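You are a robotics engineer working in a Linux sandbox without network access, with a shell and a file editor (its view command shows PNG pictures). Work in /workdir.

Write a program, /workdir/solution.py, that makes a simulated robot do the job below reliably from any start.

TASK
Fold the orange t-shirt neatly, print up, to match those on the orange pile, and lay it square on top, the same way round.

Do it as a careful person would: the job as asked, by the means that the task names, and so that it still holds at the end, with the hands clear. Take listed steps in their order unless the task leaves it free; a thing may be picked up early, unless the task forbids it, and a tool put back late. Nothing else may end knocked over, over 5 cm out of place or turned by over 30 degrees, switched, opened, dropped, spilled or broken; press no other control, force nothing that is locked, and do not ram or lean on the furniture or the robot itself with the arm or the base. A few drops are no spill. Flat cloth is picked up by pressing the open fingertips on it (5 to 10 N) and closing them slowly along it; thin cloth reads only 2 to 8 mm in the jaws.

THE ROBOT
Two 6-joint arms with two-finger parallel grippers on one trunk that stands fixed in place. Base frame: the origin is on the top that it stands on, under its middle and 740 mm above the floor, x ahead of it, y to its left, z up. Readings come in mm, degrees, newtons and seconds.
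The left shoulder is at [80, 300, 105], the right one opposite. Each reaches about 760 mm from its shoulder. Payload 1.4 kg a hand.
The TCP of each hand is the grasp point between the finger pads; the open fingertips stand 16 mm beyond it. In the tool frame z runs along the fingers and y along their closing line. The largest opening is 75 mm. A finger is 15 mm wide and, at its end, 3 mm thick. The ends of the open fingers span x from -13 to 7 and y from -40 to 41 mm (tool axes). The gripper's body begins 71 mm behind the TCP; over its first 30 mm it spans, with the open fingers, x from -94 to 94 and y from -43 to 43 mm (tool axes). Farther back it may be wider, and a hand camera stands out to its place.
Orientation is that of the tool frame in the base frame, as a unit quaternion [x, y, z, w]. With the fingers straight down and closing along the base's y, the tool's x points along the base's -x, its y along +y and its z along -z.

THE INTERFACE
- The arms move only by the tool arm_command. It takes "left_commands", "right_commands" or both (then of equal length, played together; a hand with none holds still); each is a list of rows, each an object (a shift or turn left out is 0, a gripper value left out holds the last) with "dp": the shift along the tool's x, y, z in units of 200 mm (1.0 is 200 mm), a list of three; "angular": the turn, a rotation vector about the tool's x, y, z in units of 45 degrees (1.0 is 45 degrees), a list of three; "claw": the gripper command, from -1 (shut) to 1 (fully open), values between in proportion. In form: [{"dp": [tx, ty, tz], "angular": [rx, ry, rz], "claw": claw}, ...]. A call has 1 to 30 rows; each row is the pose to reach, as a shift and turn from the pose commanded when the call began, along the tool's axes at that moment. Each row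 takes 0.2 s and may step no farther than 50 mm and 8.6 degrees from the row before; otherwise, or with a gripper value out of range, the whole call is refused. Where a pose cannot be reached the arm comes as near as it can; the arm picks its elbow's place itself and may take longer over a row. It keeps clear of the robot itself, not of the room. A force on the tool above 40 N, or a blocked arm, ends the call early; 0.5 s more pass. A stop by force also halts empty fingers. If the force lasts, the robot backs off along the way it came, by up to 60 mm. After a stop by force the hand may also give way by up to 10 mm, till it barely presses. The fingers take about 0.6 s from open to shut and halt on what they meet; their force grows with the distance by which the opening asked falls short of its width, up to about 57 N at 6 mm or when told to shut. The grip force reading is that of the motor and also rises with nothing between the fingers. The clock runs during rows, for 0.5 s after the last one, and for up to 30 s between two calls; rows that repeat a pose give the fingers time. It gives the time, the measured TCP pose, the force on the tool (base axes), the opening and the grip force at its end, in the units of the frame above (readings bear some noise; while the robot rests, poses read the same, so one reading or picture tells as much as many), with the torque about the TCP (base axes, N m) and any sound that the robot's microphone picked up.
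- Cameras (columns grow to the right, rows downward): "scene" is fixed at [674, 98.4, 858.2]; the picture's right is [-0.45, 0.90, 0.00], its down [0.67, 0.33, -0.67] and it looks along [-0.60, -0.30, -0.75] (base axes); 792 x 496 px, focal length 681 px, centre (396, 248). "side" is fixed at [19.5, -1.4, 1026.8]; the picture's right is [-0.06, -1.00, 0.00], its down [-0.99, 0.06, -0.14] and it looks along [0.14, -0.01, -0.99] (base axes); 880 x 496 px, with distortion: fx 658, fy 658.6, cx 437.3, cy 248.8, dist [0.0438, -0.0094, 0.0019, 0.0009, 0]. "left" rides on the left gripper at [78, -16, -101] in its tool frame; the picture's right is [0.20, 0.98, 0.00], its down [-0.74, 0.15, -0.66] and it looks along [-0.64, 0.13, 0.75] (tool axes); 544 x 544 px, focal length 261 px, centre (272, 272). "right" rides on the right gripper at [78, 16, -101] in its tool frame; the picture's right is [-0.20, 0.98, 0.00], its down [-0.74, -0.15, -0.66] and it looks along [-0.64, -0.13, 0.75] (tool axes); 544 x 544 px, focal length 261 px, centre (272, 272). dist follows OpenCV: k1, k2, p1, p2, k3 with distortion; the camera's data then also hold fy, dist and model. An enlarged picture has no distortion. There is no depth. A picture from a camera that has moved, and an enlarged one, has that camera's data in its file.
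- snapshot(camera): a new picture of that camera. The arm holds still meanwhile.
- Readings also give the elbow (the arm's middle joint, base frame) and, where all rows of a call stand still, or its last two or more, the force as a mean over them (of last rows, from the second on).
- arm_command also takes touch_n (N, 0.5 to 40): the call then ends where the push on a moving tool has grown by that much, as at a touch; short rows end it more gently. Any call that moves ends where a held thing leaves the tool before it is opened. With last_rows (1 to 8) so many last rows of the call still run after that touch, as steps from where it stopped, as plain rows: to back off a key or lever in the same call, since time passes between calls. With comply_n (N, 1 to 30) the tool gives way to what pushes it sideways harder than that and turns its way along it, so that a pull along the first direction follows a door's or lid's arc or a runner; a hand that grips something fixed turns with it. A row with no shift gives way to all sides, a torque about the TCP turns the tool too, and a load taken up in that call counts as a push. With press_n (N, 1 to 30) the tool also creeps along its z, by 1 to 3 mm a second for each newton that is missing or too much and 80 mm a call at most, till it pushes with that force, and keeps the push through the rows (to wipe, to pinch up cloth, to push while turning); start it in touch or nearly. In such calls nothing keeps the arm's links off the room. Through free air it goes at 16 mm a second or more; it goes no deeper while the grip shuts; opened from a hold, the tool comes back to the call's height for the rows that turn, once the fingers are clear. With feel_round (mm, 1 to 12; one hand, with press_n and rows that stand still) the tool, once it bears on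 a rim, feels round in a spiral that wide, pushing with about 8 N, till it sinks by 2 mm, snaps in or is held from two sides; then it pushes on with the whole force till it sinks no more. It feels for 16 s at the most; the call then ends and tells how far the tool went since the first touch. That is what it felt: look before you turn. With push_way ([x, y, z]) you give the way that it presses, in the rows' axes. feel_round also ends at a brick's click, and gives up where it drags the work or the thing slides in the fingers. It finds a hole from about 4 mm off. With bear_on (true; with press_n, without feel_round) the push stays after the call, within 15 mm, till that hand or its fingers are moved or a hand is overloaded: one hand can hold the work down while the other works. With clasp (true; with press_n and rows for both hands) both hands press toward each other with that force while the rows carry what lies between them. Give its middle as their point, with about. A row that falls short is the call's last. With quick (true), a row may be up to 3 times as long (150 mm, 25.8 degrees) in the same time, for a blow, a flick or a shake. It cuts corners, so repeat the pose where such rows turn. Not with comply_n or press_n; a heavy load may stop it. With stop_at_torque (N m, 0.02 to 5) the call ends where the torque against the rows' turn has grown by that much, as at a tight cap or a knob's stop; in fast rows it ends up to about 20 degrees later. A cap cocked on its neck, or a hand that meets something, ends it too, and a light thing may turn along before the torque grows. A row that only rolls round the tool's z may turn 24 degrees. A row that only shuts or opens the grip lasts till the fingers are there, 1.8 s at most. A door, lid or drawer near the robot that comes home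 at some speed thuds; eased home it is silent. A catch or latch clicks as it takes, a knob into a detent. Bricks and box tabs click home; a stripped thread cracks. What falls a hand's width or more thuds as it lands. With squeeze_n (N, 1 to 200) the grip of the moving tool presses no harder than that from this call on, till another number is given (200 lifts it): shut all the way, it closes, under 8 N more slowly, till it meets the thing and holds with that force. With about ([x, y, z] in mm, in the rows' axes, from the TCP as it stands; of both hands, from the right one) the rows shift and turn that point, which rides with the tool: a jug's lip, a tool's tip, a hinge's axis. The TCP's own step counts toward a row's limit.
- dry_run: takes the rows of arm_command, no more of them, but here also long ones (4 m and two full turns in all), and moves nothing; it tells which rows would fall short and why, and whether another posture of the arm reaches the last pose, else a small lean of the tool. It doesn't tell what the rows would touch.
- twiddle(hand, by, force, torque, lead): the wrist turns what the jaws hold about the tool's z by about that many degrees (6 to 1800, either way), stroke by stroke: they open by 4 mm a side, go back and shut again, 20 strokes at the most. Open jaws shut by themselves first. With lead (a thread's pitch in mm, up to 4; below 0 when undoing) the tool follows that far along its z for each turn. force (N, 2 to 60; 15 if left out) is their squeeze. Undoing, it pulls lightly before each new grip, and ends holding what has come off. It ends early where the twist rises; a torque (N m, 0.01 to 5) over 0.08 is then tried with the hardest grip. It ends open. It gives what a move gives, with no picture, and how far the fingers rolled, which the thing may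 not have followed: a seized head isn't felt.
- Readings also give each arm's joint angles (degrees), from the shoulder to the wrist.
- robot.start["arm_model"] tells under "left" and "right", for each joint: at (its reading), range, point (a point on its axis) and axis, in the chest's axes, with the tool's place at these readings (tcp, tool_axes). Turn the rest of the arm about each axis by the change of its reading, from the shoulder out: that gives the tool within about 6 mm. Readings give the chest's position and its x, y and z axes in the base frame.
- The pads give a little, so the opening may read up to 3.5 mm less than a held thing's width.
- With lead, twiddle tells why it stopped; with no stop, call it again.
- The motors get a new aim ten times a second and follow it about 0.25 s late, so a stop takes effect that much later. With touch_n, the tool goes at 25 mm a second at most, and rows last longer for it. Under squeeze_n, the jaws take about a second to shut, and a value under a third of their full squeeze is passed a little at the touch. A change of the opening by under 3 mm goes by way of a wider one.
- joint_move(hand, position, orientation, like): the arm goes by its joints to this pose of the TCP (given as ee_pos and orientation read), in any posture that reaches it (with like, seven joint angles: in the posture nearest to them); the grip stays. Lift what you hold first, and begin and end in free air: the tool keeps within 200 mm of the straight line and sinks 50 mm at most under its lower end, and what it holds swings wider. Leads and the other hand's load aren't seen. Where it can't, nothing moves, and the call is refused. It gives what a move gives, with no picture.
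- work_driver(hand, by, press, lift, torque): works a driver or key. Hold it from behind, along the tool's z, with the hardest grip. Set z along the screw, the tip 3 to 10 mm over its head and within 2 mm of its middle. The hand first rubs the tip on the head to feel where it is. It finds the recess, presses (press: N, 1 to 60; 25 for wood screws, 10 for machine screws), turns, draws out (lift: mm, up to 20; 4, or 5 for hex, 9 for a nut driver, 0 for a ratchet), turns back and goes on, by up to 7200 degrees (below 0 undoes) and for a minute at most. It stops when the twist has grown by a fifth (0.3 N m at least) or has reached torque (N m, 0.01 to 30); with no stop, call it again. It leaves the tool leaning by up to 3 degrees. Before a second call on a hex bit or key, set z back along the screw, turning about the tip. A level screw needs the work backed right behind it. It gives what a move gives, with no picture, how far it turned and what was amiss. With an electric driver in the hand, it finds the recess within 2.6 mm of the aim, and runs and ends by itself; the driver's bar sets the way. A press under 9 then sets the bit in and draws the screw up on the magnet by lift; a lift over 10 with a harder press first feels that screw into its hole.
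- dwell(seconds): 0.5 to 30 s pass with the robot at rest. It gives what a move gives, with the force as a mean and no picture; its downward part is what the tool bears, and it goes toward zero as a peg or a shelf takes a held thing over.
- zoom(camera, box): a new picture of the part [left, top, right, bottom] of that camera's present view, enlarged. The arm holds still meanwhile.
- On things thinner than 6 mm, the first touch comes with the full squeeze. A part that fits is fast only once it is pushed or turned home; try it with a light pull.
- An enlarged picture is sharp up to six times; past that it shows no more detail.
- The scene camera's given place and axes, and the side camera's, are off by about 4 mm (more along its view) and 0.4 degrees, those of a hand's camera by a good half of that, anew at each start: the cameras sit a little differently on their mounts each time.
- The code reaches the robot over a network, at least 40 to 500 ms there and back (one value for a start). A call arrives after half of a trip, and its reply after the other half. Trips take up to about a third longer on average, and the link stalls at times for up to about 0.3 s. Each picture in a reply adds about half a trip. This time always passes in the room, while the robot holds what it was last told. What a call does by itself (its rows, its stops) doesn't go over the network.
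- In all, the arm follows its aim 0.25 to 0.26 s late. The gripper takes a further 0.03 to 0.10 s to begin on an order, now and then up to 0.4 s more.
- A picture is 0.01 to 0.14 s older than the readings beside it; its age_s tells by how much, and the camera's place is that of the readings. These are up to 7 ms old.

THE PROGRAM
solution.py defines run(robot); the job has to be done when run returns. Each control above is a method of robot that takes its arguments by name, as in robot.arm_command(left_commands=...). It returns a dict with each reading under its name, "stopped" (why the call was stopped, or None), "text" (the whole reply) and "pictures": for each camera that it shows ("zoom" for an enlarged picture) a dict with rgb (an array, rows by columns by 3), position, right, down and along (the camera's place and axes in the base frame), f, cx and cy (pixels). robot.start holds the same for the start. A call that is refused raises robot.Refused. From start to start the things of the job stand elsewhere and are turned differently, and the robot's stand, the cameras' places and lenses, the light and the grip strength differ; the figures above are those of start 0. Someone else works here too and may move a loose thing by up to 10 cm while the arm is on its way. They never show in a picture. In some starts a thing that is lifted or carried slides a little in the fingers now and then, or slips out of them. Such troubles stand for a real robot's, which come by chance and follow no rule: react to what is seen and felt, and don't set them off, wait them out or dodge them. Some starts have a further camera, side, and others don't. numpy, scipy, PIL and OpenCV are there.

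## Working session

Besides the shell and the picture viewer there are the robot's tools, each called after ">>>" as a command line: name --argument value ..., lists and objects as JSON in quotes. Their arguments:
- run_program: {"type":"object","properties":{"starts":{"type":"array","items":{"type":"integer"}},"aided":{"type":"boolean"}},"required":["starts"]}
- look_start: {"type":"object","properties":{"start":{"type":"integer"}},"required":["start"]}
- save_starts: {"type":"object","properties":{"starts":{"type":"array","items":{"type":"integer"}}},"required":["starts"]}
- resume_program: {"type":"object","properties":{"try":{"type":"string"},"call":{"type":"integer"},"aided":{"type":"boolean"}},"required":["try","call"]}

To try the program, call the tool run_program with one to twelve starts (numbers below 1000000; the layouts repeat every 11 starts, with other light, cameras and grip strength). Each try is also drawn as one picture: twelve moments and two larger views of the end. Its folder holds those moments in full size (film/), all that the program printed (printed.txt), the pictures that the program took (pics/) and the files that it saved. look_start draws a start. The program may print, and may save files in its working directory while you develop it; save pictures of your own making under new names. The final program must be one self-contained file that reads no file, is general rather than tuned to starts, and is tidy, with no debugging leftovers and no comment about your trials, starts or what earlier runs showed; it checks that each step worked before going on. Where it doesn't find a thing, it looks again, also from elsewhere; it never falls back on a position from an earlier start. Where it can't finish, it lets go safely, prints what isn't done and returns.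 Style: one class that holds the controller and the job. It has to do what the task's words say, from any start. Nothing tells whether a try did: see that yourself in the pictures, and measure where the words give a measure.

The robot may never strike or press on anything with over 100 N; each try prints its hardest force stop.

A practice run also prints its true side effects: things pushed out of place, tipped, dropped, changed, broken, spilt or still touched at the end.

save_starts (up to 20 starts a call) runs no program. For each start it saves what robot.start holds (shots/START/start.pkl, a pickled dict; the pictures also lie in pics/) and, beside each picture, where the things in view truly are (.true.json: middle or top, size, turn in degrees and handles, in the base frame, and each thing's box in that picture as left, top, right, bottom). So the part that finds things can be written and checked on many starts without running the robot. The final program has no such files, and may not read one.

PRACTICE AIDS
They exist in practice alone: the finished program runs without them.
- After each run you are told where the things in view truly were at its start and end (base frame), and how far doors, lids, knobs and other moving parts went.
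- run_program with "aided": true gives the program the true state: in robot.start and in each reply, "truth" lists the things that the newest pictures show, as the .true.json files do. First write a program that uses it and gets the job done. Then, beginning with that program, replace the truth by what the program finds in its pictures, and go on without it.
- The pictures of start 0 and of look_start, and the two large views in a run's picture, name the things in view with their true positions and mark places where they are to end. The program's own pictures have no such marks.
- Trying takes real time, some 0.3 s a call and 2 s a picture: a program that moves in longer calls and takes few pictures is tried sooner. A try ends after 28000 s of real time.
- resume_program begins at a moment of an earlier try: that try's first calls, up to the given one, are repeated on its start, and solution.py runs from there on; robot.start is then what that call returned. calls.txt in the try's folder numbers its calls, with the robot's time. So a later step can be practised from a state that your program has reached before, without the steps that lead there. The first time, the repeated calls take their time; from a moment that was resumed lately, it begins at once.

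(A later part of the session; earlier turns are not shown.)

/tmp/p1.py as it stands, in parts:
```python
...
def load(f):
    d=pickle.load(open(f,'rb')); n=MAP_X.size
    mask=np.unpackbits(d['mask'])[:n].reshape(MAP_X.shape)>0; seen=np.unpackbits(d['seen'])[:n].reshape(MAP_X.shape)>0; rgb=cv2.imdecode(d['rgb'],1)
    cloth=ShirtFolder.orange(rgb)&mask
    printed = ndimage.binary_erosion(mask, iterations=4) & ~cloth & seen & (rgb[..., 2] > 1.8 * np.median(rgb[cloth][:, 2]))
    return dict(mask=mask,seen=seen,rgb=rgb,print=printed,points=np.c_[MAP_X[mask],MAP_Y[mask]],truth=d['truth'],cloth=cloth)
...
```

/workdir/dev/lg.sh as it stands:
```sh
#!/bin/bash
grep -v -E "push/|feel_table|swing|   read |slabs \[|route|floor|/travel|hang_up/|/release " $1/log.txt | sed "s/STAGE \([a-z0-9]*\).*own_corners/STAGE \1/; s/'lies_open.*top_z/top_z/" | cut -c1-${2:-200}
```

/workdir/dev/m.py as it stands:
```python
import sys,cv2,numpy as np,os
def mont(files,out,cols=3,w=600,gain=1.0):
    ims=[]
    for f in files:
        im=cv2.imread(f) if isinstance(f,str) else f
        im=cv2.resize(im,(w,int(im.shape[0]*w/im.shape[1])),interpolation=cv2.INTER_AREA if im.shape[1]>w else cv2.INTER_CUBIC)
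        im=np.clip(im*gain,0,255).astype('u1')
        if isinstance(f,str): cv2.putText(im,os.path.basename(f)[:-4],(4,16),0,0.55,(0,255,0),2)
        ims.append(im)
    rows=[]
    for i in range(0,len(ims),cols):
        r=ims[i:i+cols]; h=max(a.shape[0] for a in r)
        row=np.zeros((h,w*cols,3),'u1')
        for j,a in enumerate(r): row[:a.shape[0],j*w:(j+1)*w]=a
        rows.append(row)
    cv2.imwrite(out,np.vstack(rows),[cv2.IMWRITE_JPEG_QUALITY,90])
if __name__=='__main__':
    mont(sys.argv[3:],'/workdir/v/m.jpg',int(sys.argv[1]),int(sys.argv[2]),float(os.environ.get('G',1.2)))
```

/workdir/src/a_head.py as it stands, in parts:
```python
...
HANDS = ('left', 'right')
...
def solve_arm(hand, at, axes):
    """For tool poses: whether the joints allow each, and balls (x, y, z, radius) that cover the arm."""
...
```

```bash
cd /workdir; bash dev/lg.sh runs/029_start18 300 | sed -n '14,200p'; ls runs/029_start18/*.jpg | tr '\n' ' '; python3 dev/m.py 4 480 runs/029_start18/z*side.jpg runs/029_start18/v*measure.png runs/029_start18/a1*.jpg
```

```text
   T [[97, 125, 46], [157, -158, 12], [460, -178, 8], [321, 251, 1]] [499, 46, 2] 0.8 46.0
   look halve area 150848 print 1212
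   NOTE sides [493.3, 58.5, 187.2] [-172.8, 159.7]
   aim left [-4.8, 6.7]
   aim right [-1.0, -14.3]
#33 pinch/pinch 15 t=157/75 l[250, 154, 57] F[0, 0, -3] w3.1 r[282, -102, 55] F[0, -1, -2] w0.0 
   PINCH None ('left', [248, 153], -82, [1, -9]) ('right', [279, -101], 97, [-1, 9])
#34 pinch_any/pinch_any 5 t=159/82 r[284, -101, 57] F[0, 0, -2] w54.6 
#35 pinch/pinch 15 t=164/102 r[284, -100, 55] F[0, 0, -2] w2.8 
   PINCH None ('right', [279, -101], 97, [-1, 9])
   span 322.3
   STAGE mid': [[348.0, 151.0, 80.0], [375.0, -121.0, 79.0], [382.0, -192.0, 137.0], [418.0, 206.0, 159.0]], 'lies_open': 0.14, 'neck': [394.0, 3.0, 85.0]}
#41 halve/lay_down 18 t=176/152 l[141, 143, 39] F[2, -2, 1] w2.8 r[267, -129, 32] F[3, 3, 1] w2.8 
   T [[327, 241, 2], [411, -35, 9], [377, -130, 1], [213, 231, 1]] [400, 90, 5] 0.5 32.0
   look measure area 90328 print 1172
   NOTE measured [382.3, 95.6, 206.0] 206.0 -17.4 223.4 0.5 -233.2 232.9 tops [19, 12, -3, -6, -8, -20, -15, -13, -11, -13, -20, -12, -12, -11, -11, -11, -7]
   STAGE half': [[327.0, 241.0, 2.0], [411.0, -35.0, 9.0], [377.0, -130.0, 1.0], [213.0, 231.0, 1.0]], 'lies_open': 0.51, 'neck': [400.0, 90.0, 5.0]}
   aim left [-9.1, 19.3]
   aim right [0.2, -16.0]
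#53 pinch/pinch 15 t=199/211 l[409, -32, 44] F[-7, 6, -2] w3.6 r[232, -82, 33] F[1, 0, -2] w5.3 
   PINCH None ('left', [408, -32], 26, [8, 4]) ('right', [230, -79], 26, [35, 17])
#54 pinch_any/pinch_any 6 t=201/223 l[408, -30, 50] F[1, 0, -2] w55.4 
#55 pinch/pinch 16 t=211/278 l[411, -35, 45] F[-6, 7, -2] w6.4 
   PINCH None ('left', [408, -32], 26, [8, 4])
#56 set_aside/fold_sides 30 t=219/317 l[256, 238, 391] F[0, -3, 2] w6.2 r[259, 41, 394] F[-2, 1, -1] w3.4 
   STAGE hang': [[227.0, 264.0, 150.0], [275.0, 223.0, 362.0], [324.0, 180.0, 278.0], [226.0, 177.0, 61.0]], 'lies_open': 0.1, 'neck': [278.0, 254.0, 311.0]}
#59 fold_sides/follow 2 t=221/327 l[248, 237, 366] F[0, 0, 3] w6.2 r[256, 44, 369] F[0, 1, 1] w3.4 
#60 fold_sides/follow 3 t=222/334 l[203, 237, 308] F[0, 2, 3] w6.2 r[209, 48, 302] F[2, 5, 5] w3.4 
#61 fold_sides/follow 2 t=224/340 l[197, 235, 273] F[0, 2, 3] w6.2 r[206, 47, 286] F[0, 1, 1] w3.4 
   STAGE zed': [[193.0, 266.0, 20.0], [210.0, 227.0, 240.0], [252.0, 175.0, 146.0], [203.0, 168.0, 1.0]], 'lies_open': 0.1, 'neck': [215.0, 260.0, 189.0]}
#64 fold_sides/follow 4 t=226/351 l[256, 237, 210] F[0, -3, 1] w6.2 r[264, 47, 212] F[0, 2, 2] w3.4 
#65 fold_sides/follow 4 t=228/358 l[334, 236, 148] F[0, 0, 1] w6.2 r[340, 46, 150] F[0, 0, 2] w3.4 
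#66 fold_sides/follow 4 t=229/366 l[384, 235, 74] F[-4, -1, -1] w6.2 r[391, 44, 76] F[-6, -3, -2] w3.4 
#67 fold_sides/follow 3 t=231/373 l[435, 238, 37] F[-5, -1, 0] w6.2 r[439, 48, 41] F[-7, -4, 0] w3.4 
#68 fold_sides/follow 1 t=232/378 l[439, 238, 38] F[-1, 0, 0] w6.2 r[441, 49, 42] F[0, 0, 2] w3.4 
   STAGE lay': [[222.0, 273.0, 2.0], [442.0, 233.0, 7.0], [390.0, 174.0, 1.0], [203.0, 167.0, 1.0]], 'lies_open': 0.35, 'neck': [384.0, 270.0, 6.0]}
   T [[222, 274, 2], [442, 235, 5], [390, 174, 1], [203, 167, 1]] [381, 271, 6] 0.4 50.0
   look measure area 63208 print 1197
   NOTE measured [378.2, 277.8, 264.3] 264.0 -6.7 231.0 2.2 -120.5 195.2 tops [999, 999, 108, 24, -5, -8, -10, 0, 5, 5, 5, 3, 11, 11, 11, 16, 48]
   STAGE half': [[222.0, 274.0, 2.0], [442.0, 235.0, 5.0], [390.0, 174.0, 1.0], [203.0, 167.0, 1.0]], 'lies_open': 0.35, 'neck': [381.0, 271.0, 6.0]}
   push 79 242 skew -7 lean 5 from [231.4, -545.7, -3.4]
   push 72 200 skew -19 lean 5 from [269.1, -307.6, 2.2]
   push -10 48 skew -13 lean 5 from [279.3, -98.3, 3.1]
   T [[222, 274, 2], [442, 235, 5], [390, 174, 1], [203, 167, 1]] [381, 271, 6] 0.4 50.0
   look measure area 63268 print 1197
   NOTE measured [378.3, 277.8, 624.3] 624.0 -6.5 231.0 2.2 -120.3 195.3 tops [999, 999, 108, 24, -5, -7, -10, 0, 5, 5, 5, 3, 11, 11, 11, 16, 47]
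   STAGE half': [[222.0, 274.0, 2.0], [442.0, 235.0, 5.0], [390.0, 174.0, 1.0], [203.0, 167.0, 1.0]], 'lies_open': 0.35, 'neck': [381.0, 271.0, 6.0]}
   aim left [-3.1, 0.4]
   aim right [0.0, 0.0]
#136 pinch/pinch 14 t=326/475 l[269, 254, 21] F[0, 0, -1] w45.4 r[248, 60, 24] F[0, 1, 2] w44.8 ['stopped in row 4 (right hand): the force on the tool passed its limit at 40 N (the readings are from after the stop); the commanded pose is now the measured one']
   TROUBLE stack a move ended early (stopped in row 4 (right hand): the force on the tool passed its limit at 40 N (the readings are from after the stop); the commanded pose is now the measured one)
#137 attempt/recover 3 t=328/481 l[266, 253, 22] F[-1, 0, -1] w45.4 
#138 recover/attempt 5 t=330/488 l[267, 255, 196] F[0, -1, -2] w45.1 
#139 attempt/recover 3 t=331/494 r[248, 60, 24] F[0, 0, 0] w45.1 
#140 recover/attempt 4 t=332/497 r[256, 72, 212] F[-2, -5, -1] w45.1 
#141 joint_move []
#142 joint_move []
runs/029_start18/a031.jpg runs/029_start18/a032.jpg runs/029_start18/a051.jpg runs/029_start18/a052.jpg runs/029_start18/a134.jpg runs/029_start18/a135.jpg runs/029_start18/h025.jpg runs/029_start18/h079.jpg runs/029_start18/h081.jpg runs/029_start18/h096.jpg runs/029_start18/h098.jpg runs/029_start18/h112.jpg runs/029_start18/h114.jpg runs/029_start18/h124.jpg runs/029_start18/h126.jpg runs/029_start18/z039_hang.jpg runs/029_start18/z047_half_side.jpg runs/029_start18/z048_half_scene.jpg runs/029_start18/z057_hang_side.jpg runs/029_start18/z058_hang_scene.jpg runs/029_start18/z062_zed_side.jpg runs/029_start18/z063_zed_scene.jpg runs/029_start18/z069_lay_side.jpg runs/029_start18/z070_lay_scene.jpg runs/029_start18/z076_half_side.jpg runs/029_start18/z077_half_scene.jpg runs/029_start18/z130_half_side.jpg runs/029_start18/z131_half_scene.jpg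 runs/029_start18/z143_end_side.jpg runs/029_start18/z144_end_scene.jpg 
```

View /workdir/v/m.jpg

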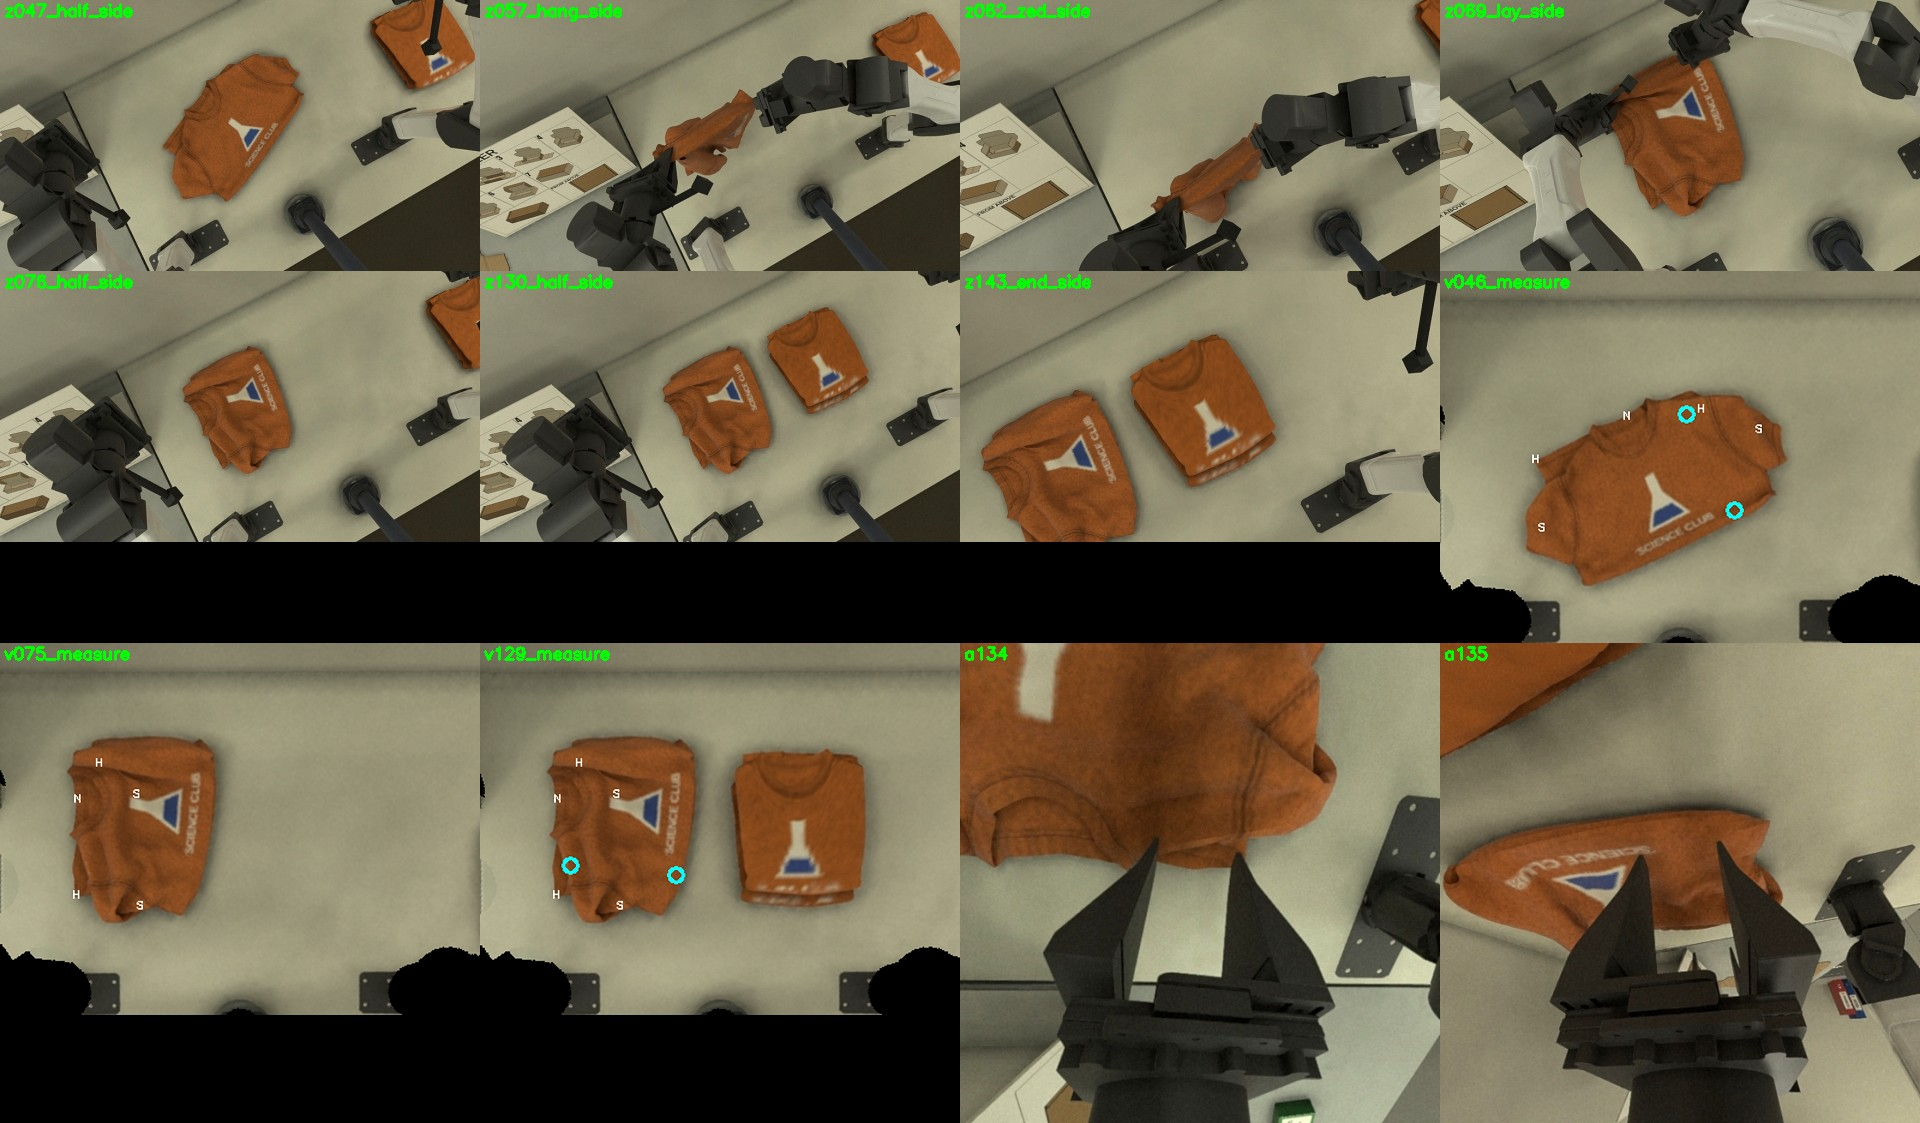

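```bash
cd /workdir && cat > /tmp/p3.py <<'EOF'
exec(open('/workdir/dev/mock.py').read().split("class R:")[0])
np.set_printoptions(precision=1,suppress=True,legacy='1.25')
d=pickle.load(open('/workdir/runs/029_start18/a135.pkl','rb'))
for h in HANDS:
    at,ax=d['pose'][h]; print(h,at,ax[:,2].round(2),np.degrees(np.arccos(-ax[2,2])),ax[:,0]); print(solve_arm(h,at[None],ax[None])[1][0][-8:])
print(d['p']['position'])
EOF
python3 /tmp/p3.py; python3 dev/m.py 2 950 runs/029_start18/{z143_end_side,z144_end_scene,z070_lay_scene,z058_hang_scene}.jpg
```

```text
left [262.8 255.7  77. ] [-0.1 -0.3 -0.9] 19.368519315166694 [-0.1 -0.9  0.3]
[[302.8 349.  127.   22. ]
 [247.2 355.3 128.3  22. ]
 [295.5 283.1 134.3  22. ]
 [239.9 289.5 135.7  22. ]
 [266.9 268.1 189.   20. ]
 [276.8 211.8 198.4  20. ]
 [265.5 275.1  96.6  18. ]
 [262.8 256.9  71.3  18. ]]
right [247.5  58.4  77.8] [ 0.   0.3 -0.9] 18.466618515894773 [-0.1 -0.9 -0.3]
[[282.3 100.5 176.9  22. ]
 [226.6 106.9 177.9  22. ]
 [275.2  44.1 142.1  22. ]
 [219.5  50.5 143.1  22. ]
 [242.5   0.1 174.2  20. ]
 [220.5 -47.  148.6  20. ]
 [248.4  61.8 105.3  18. ]
 [247.9  62.8  74.   18. ]]
[224.3 -40.2 144.1]
```

View /workdir/v/m.jpg

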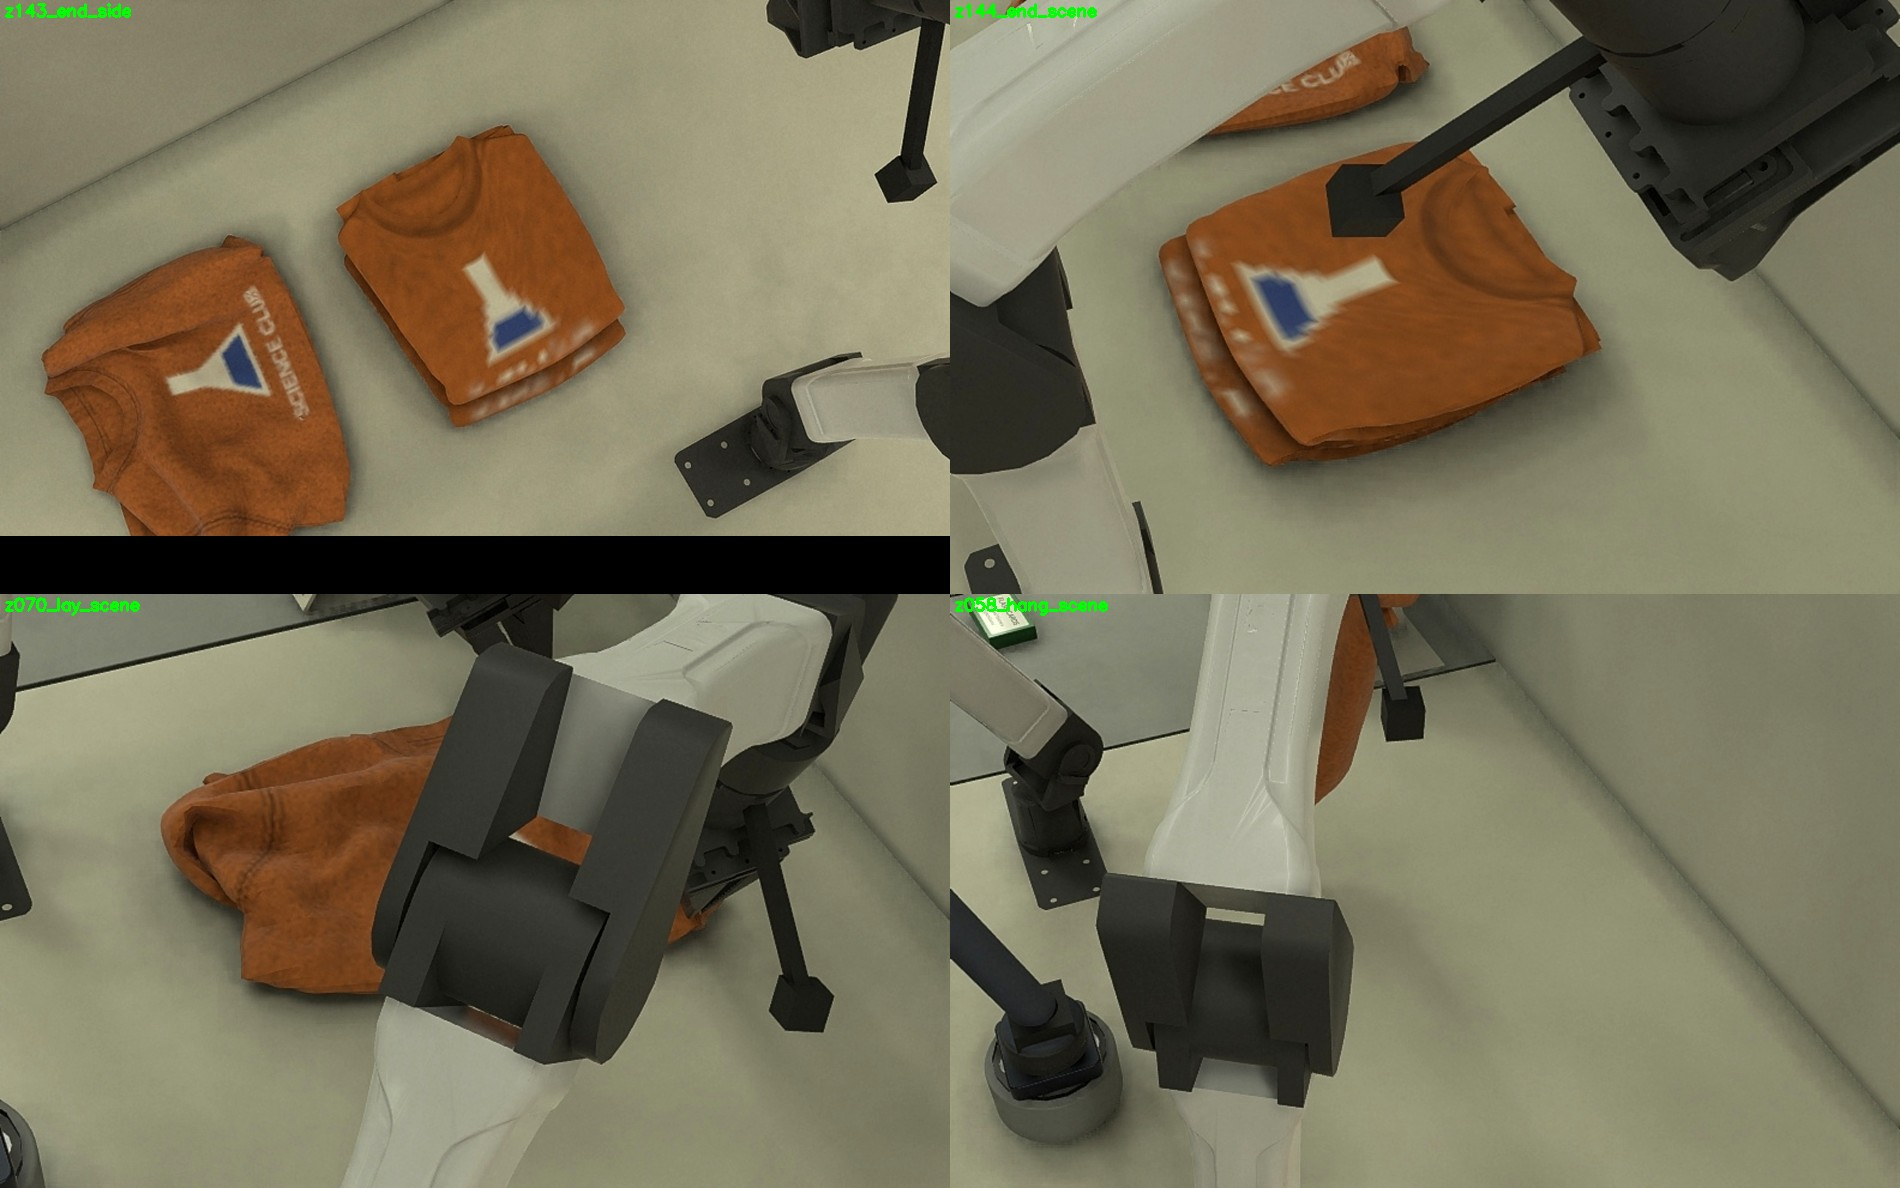

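```bash
cd /workdir && sed -n '/#78 /,/#137 /p' runs/029_start18/log.txt | grep -v -E "STAGE|NOTE|slabs \[.*believed" | cut -c1-200; ls runs/029_start18/film; grep -h -E "passed its limit|blocked" runs/0[12]*/log.txt | cut -c1-220 | head -30
```

```text
#78 overlook/swing 7 t=243/400 r[187, -416, 224] F[1, 0, 1] w75.0 
   read [169.9, -543.3] -3.4 51512
#80 locate_top/swing 6 t=245/402 r[183, -567, 109] F[0, -2, 0] w75.0 
   read [158.9, -536.4] -2.1 32712
   located [231.4, -545.7, -3.4] slabs [[248, -518, -3], [240, -520, -1]]
   route [326.0, -115.0, -3.4]
   push 79 242 skew -7 lean 5 from [231.4, -545.7, -3.4]
#82 feel_table/swing 5 t=248/403 r[203, -698, 106] F[-2, 8, -3] w75.0 
#83 feel_table/feel_table 5 t=249/405 r[202, -691, 43] F[-3, 9, -2] w75.0 
#84 feel_table/feel_table 2 t=250/405 r[203, -695, 27] F[0, -1, 3] w75.0 
#85 feel_table/feel_table 1 t=251/406 r[204, -697, 17] F[0, -2, 4] w75.0 
   floor 1.1
#86 push/push 1 t=252/406 r[203, -695, 29] F[-1, 7, -2] w75.0 
#87 push/push 3 t=254/407 r[206, -653, 26] F[1, -7, 0] w75.0 
#88 push/push 3 t=255/408 r[214, -620, 27] F[1, -7, 2] w75.0 
#89 push/push 3 t=257/410 r[223, -586, 30] F[1, -9, 8] w75.0 
#90 push/push 3 t=258/412 r[232, -548, 30] F[2, -7, 6] w75.0 
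#91 push/push 3 t=259/413 r[241, -508, 30] F[1, -6, 4] w75.0 
#92 push/push 3 t=261/415 r[248, -467, 28] F[1, -4, 3] w75.0 
#93 push/push 3 t=262/417 r[256, -425, 28] F[2, -5, 3] w75.0 
#94 push/push 3 t=264/418 r[251, -452, 98] F[0, 1, -2] w75.0 
#95 overlook/swing 7 t=266/419 r[271, -370, 261] F[-1, -1, 2] w75.0 
   read [198.0, -322.0] 2.2 39524
#97 locate_top/swing 15 t=270/422 r[226, -322, 102] F[3, -1, 1] w75.0 
   read [196.0, -305.4] 2.7 35736
   located [269.1, -307.6, 2.2] slabs [[276, -300, 3], [265, -299, 4]]
   route [326.0, -115.0, -3.4]
   push 72 200 skew -19 lean 5 from [269.1, -307.6, 2.2]
#99 feel_table/swing 12 t=274/425 r[226, -461, 100] F[3, -3, 0] w75.0 
#100 feel_table/feel_table 5 t=275/426 r[220, -454, 42] F[0, 0, 3] w75.0 
#101 feel_table/feel_table 2 t=276/427 r[221, -456, 20] F[0, 0, 3] w75.0 
#102 feel_table/feel_table 1 t=277/428 r[223, -458, 15] F[0, 0, 10] w74.8 
   floor -0.3
#103 push/push 1 t=278/428 r[221, -454, 19] F[0, 0, -2] w75.0 
#104 push/push 3 t=280/429 r[236, -423, 28] F[2, -4, 0] w75.0 
#105 push/push 3 t=281/431 r[250, -389, 31] F[0, -5, 7] w75.0 
#106 push/push 3 t=282/433 r[261, -347, 27] F[2, -3, 2] w75.0 
#107 push/push 3 t=284/435 r[273, -307, 27] F[2, -4, 3] w75.0 
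#108 push/push 3 t=285/437 r[279, -267, 26] F[-2, 0, 0] w75.0 
#109 push/push 3 t=286/438 r[287, -230, 24] F[-4, -1, 0] w75.0 
#110 push/push 3 t=288/440 r[295, -258, 100] F[0, 1, -1] w75.0 
#111 overlook/swing 18 t=292/442 r[168, -168, 223] F[1, 0, 4] w75.0 
   read [221.1, -91.5] 3.1 49720
#113 locate_top/swing 6 t=295/444 r[238, -70, 108] F[2, 0, 1] w75.0 
   read [206.2, -97.2] 2.8 35940
   located [279.3, -98.3, 3.1] slabs [[291, -115, 2], [282, -115, 4]]
   route [326.0, -115.0, -3.4]
   push -10 48 skew -13 lean 5 from [279.3, -98.3, 3.1]
#115 feel_table/swing 8 t=297/447 r[116, -68, 104] F[1, 4, 2] w75.0 
#116 feel_table/feel_table 5 t=299/449 r[113, -70, 44] F[1, 0, 1] w75.0 
#117 feel_table/feel_table 2 t=300/449 r[113, -69, 22] F[0, 0, 2] w75.0 
#118 feel_table/feel_table 1 t=301/450 r[114, -65, 20] F[1, -2, 15] w74.5 
   floor 4.5
#119 push/push 1 t=302/450 r[114, -70, 24] F[0, 0, -4] w75.0 
#120 push/push 4 t=304/452 r[155, -78, 32] F[-4, -2, 0] w75.0 
#121 push/push 4 t=305/454 r[195, -89, 32] F[-4, -2, 0] w75.0 
#122 push/push 3 t=307/455 r[176, -68, 105] F[1, -1, -1] w75.0 
#123 overlook/swing 12 t=310/457 r[314, -207, 343] F[0, 0, 2] w75.0 
   read [288.2, -129.6] -0.2 45968
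#125 locate_top/swing 17 t=315/460 r[307, -111, 108] F[0, 0, 1] w75.0 
   read [268.3, -114.8] 0.8 37652
   located [341.3, -120.0, -0.2] slabs [[327, -126, 1], [340, -130, 1]]
   route [326.0, -115.0, -3.4]
#127 slide_pile/swing 11 t=318/463 r[320, -341, 357] F[-2, 0, -6] w45.1 
   T [[222, 274, 2], [442, 235, 5], [390, 174, 1], [203, 167, 1]] [381, 271, 6] 0.4 50.0
   look measure area 63268 print 1197
#133 <genexpr>/travel 15 t=324/469 l[262, 255, 77] F[-1, 1, 2] w45.1 r[247, 58, 77] F[0, 0, 1] w45.1 
   aim left [-3.1, 0.4]
   aim right [0.0, 0.0]
#136 pinch/pinch 14 t=326/475 l[269, 254, 21] F[0, 0, -1] w45.4 r[248, 60, 24] F[0, 1, 2] w44.8 ['stopped in row 4 (right hand): the force on the tool passed its limit at 40 N (the readings are from a
   TROUBLE stack a move ended early (stopped in row 4 (right hand): the force on the tool passed its limit at 40 N (the readings are from after the stop); the commanded pose is now the measured one)
#137 attempt/recover 3 t=328/481 l[266, 253, 22] F[-1, 0, -1] w45.4 
00_106s.png
01_112s.png
02_132s.png
03_133s.png
04_157s.png
05_171s.png
06_199s.png
07_222s.png
08_253s.png
09_281s.png
10_319s.png
11_337s.png
#45 spread/lay_by_side 16 t=107/726 l[218, -203, 72] F[0, 0, 1] w5.2 r[431, -166, 73] F[0, 0, 0] w3.1 ['left hand out of reach, approached as far as the arm can: row 2 (row 2: the arm would meet the other arm; short by 1
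TROUBLE a move ended early (stopped in row 3 (left hand): the arm was blocked (arm near the other arm); the commanded pose is now the measured one)
#105 turn_over/release 5 t=231/1596 l[174, 187, 34] F[0, 0, 0] w44.5 r[122, -188, 34] F[0, 0, 0] w45.2 ["stopped in row 5 (right hand): the arm was blocked (arm near the robot's body); the commanded pose is now the measu
TROUBLE a move ended early (stopped in row 5 (right hand): the arm was blocked (arm near the robot's body); the commanded pose is now the measured one)
#107 turn_over/release 5 t=252/1691 l[173, 191, 33] F[0, 0, 0] w44.9 r[125, -191, 33] F[0, 0, 0] w44.9 ["stopped in row 4 (right hand): the arm was blocked (arm near the robot's body); the commanded pose is now the measu
TROUBLE a move ended early (stopped in row 4 (right hand): the arm was blocked (arm near the robot's body); the commanded pose is now the measured one)
#61 hang_up/hang_up 19 t=119/673 l[144, 147, 110] F[2, 0, 2] w1.9 r[353, 168, 121] F[0, 0, 1] w3.0 ['left hand out of reach, approached as far as the arm can: row 3 (row 3: the arm would meet the other arm; short by 40.0
TROUBLE a move ended early (stopped in row 4 (right hand): the arm was blocked (forearm on the other arm); the commanded pose is now the measured one)
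#167 release/travel 14 t=397/2066 l[284, -18, 318] F[-3, -4, -6] w46.0 r[457, -31, 318] F[6, 14, 5] w45.4 ['stopped in row 11 (right hand): the force on the tool passed its limit at 53 N (the readings are from after the 
TROUBLE a move ended early (stopped in row 11 (right hand): the force on the tool passed its limit at 53 N (the readings are from after the stop) (hand on the other arm); the commanded pose is now the measured one)
#15 push/push 28 t=30/23 r[70, -568, 23] F[2, 3, 0] w75.0 ['stopped in row 17 (right hand): the force on the tool passed its limit at 40 N (the readings are from after the stop); the commanded pose is now the measured on
#15 push/push 21 t=28/23 r[-6, -568, 23] F[2, 2, 0] w75.0 ['stopped in row 9 (right hand): the force on the tool passed its limit at 40 N (the readings are from after the stop); the commanded pose is now the measured one
#25 push/push 14 t=55/65 r[234, -451, 20] F[-2, 3, 0] w75.0 ['stopped in row 10 (right hand): the force on the tool passed its limit at 40 N (the readings are from after the stop); the commanded pose is now the measured 
#24 push/push 21 t=42/39 l[314, 216, 20] F[-1, 3, 0] w75.0 ['stopped in row 9 (left hand): the force on the tool passed its limit at 40 N (the readings are from after the stop); the commanded pose is now the measured one
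#15 push/push 25 t=34/25 r[102, -644, 28] F[2, 7, -1] w75.0 ['stopped in row 10 (right hand): the force on the tool passed its limit at 40 N (the readings are from after the stop); the commanded pose is now the measured 
#15 push/push 21 t=33/23 r[59, -601, 20] F[2, 2, 0] w75.0 ['stopped in row 8 (right hand): the force on the tool passed its limit at 40 N (the readings are from after the stop); the commanded pose is now the measured one
#15 push/push 21 t=28/95 r[37, -536, 21] F[3, 3, 0] w75.0 ['stopped in row 8 (right hand): the force on the tool passed its limit at 40 N (the readings are from after the stop); the commanded pose is now the measured one
#15 push/push 15 t=28/22 r[0, -512, 24] F[3, 0, 0] w75.0 ['stopped in row 8 (right hand): the force on the tool passed its limit at 40 N (the readings are from after the stop); the commanded pose is now the measured one'
#15 push/push 25 t=28/20 r[79, -652, 27] F[1, 7, 0] w75.0 ['stopped in row 9 (right hand): the force on the tool passed its limit at 40 N (the readings are from after the stop); the commanded pose is now the measured one
#19 run/job 1 t=34/29 r[103, -601, 26] F[1, 1, -1] w75.0 ['stopped in row 1 (right hand): the force on the tool passed its limit at 40 N (the readings are from after the stop); the commanded pose is now the measured one'
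ERR a move ended early (stopped in row 1 (right hand): the force on the tool passed its limit 
#89 push/push 3 t=345/448 r[258, -475, 28] F[0, 0, 0] w74.5 ['stopped in row 3 (right hand): the force on the tool passed its limit at 40 N (the readings are from after the stop); the commanded pose is now the measured o
   TROUBLE stack a move ended early (stopped in row 3 (right hand): the force on the tool passed its limit at 40 N (the readings are from after the stop); the commanded pose is now the measured one)
#44 push/push 3 t=253/162 r[160, -663, 18] F[-1, 7, -1] w74.8 ['stopped in row 3 (right hand): the force on the tool passed its limit at 40 N (the readings are from after the stop); the commanded pose is now the measured
#88 push/push 3 t=330/438 r[178, -668, 19] F[-2, 8, -1] w74.8 ['stopped in row 3 (right hand): the force on the tool passed its limit at 40 N (the readings are from after the stop); the commanded pose is now the measured
#136 pinch/pinch 14 t=326/475 l[269, 254, 21] F[0, 0, -1] w45.4 r[248, 60, 24] F[0, 1, 2] w44.8 ['stopped in row 4 (right hand): the force on the tool passed its limit at 40 N (the readings are from after the stop); the 
   TROUBLE stack a move ended early (stopped in row 4 (right hand): the force on the tool passed its limit at 40 N (the readings are from after the stop); the commanded pose is now the measured one)
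```

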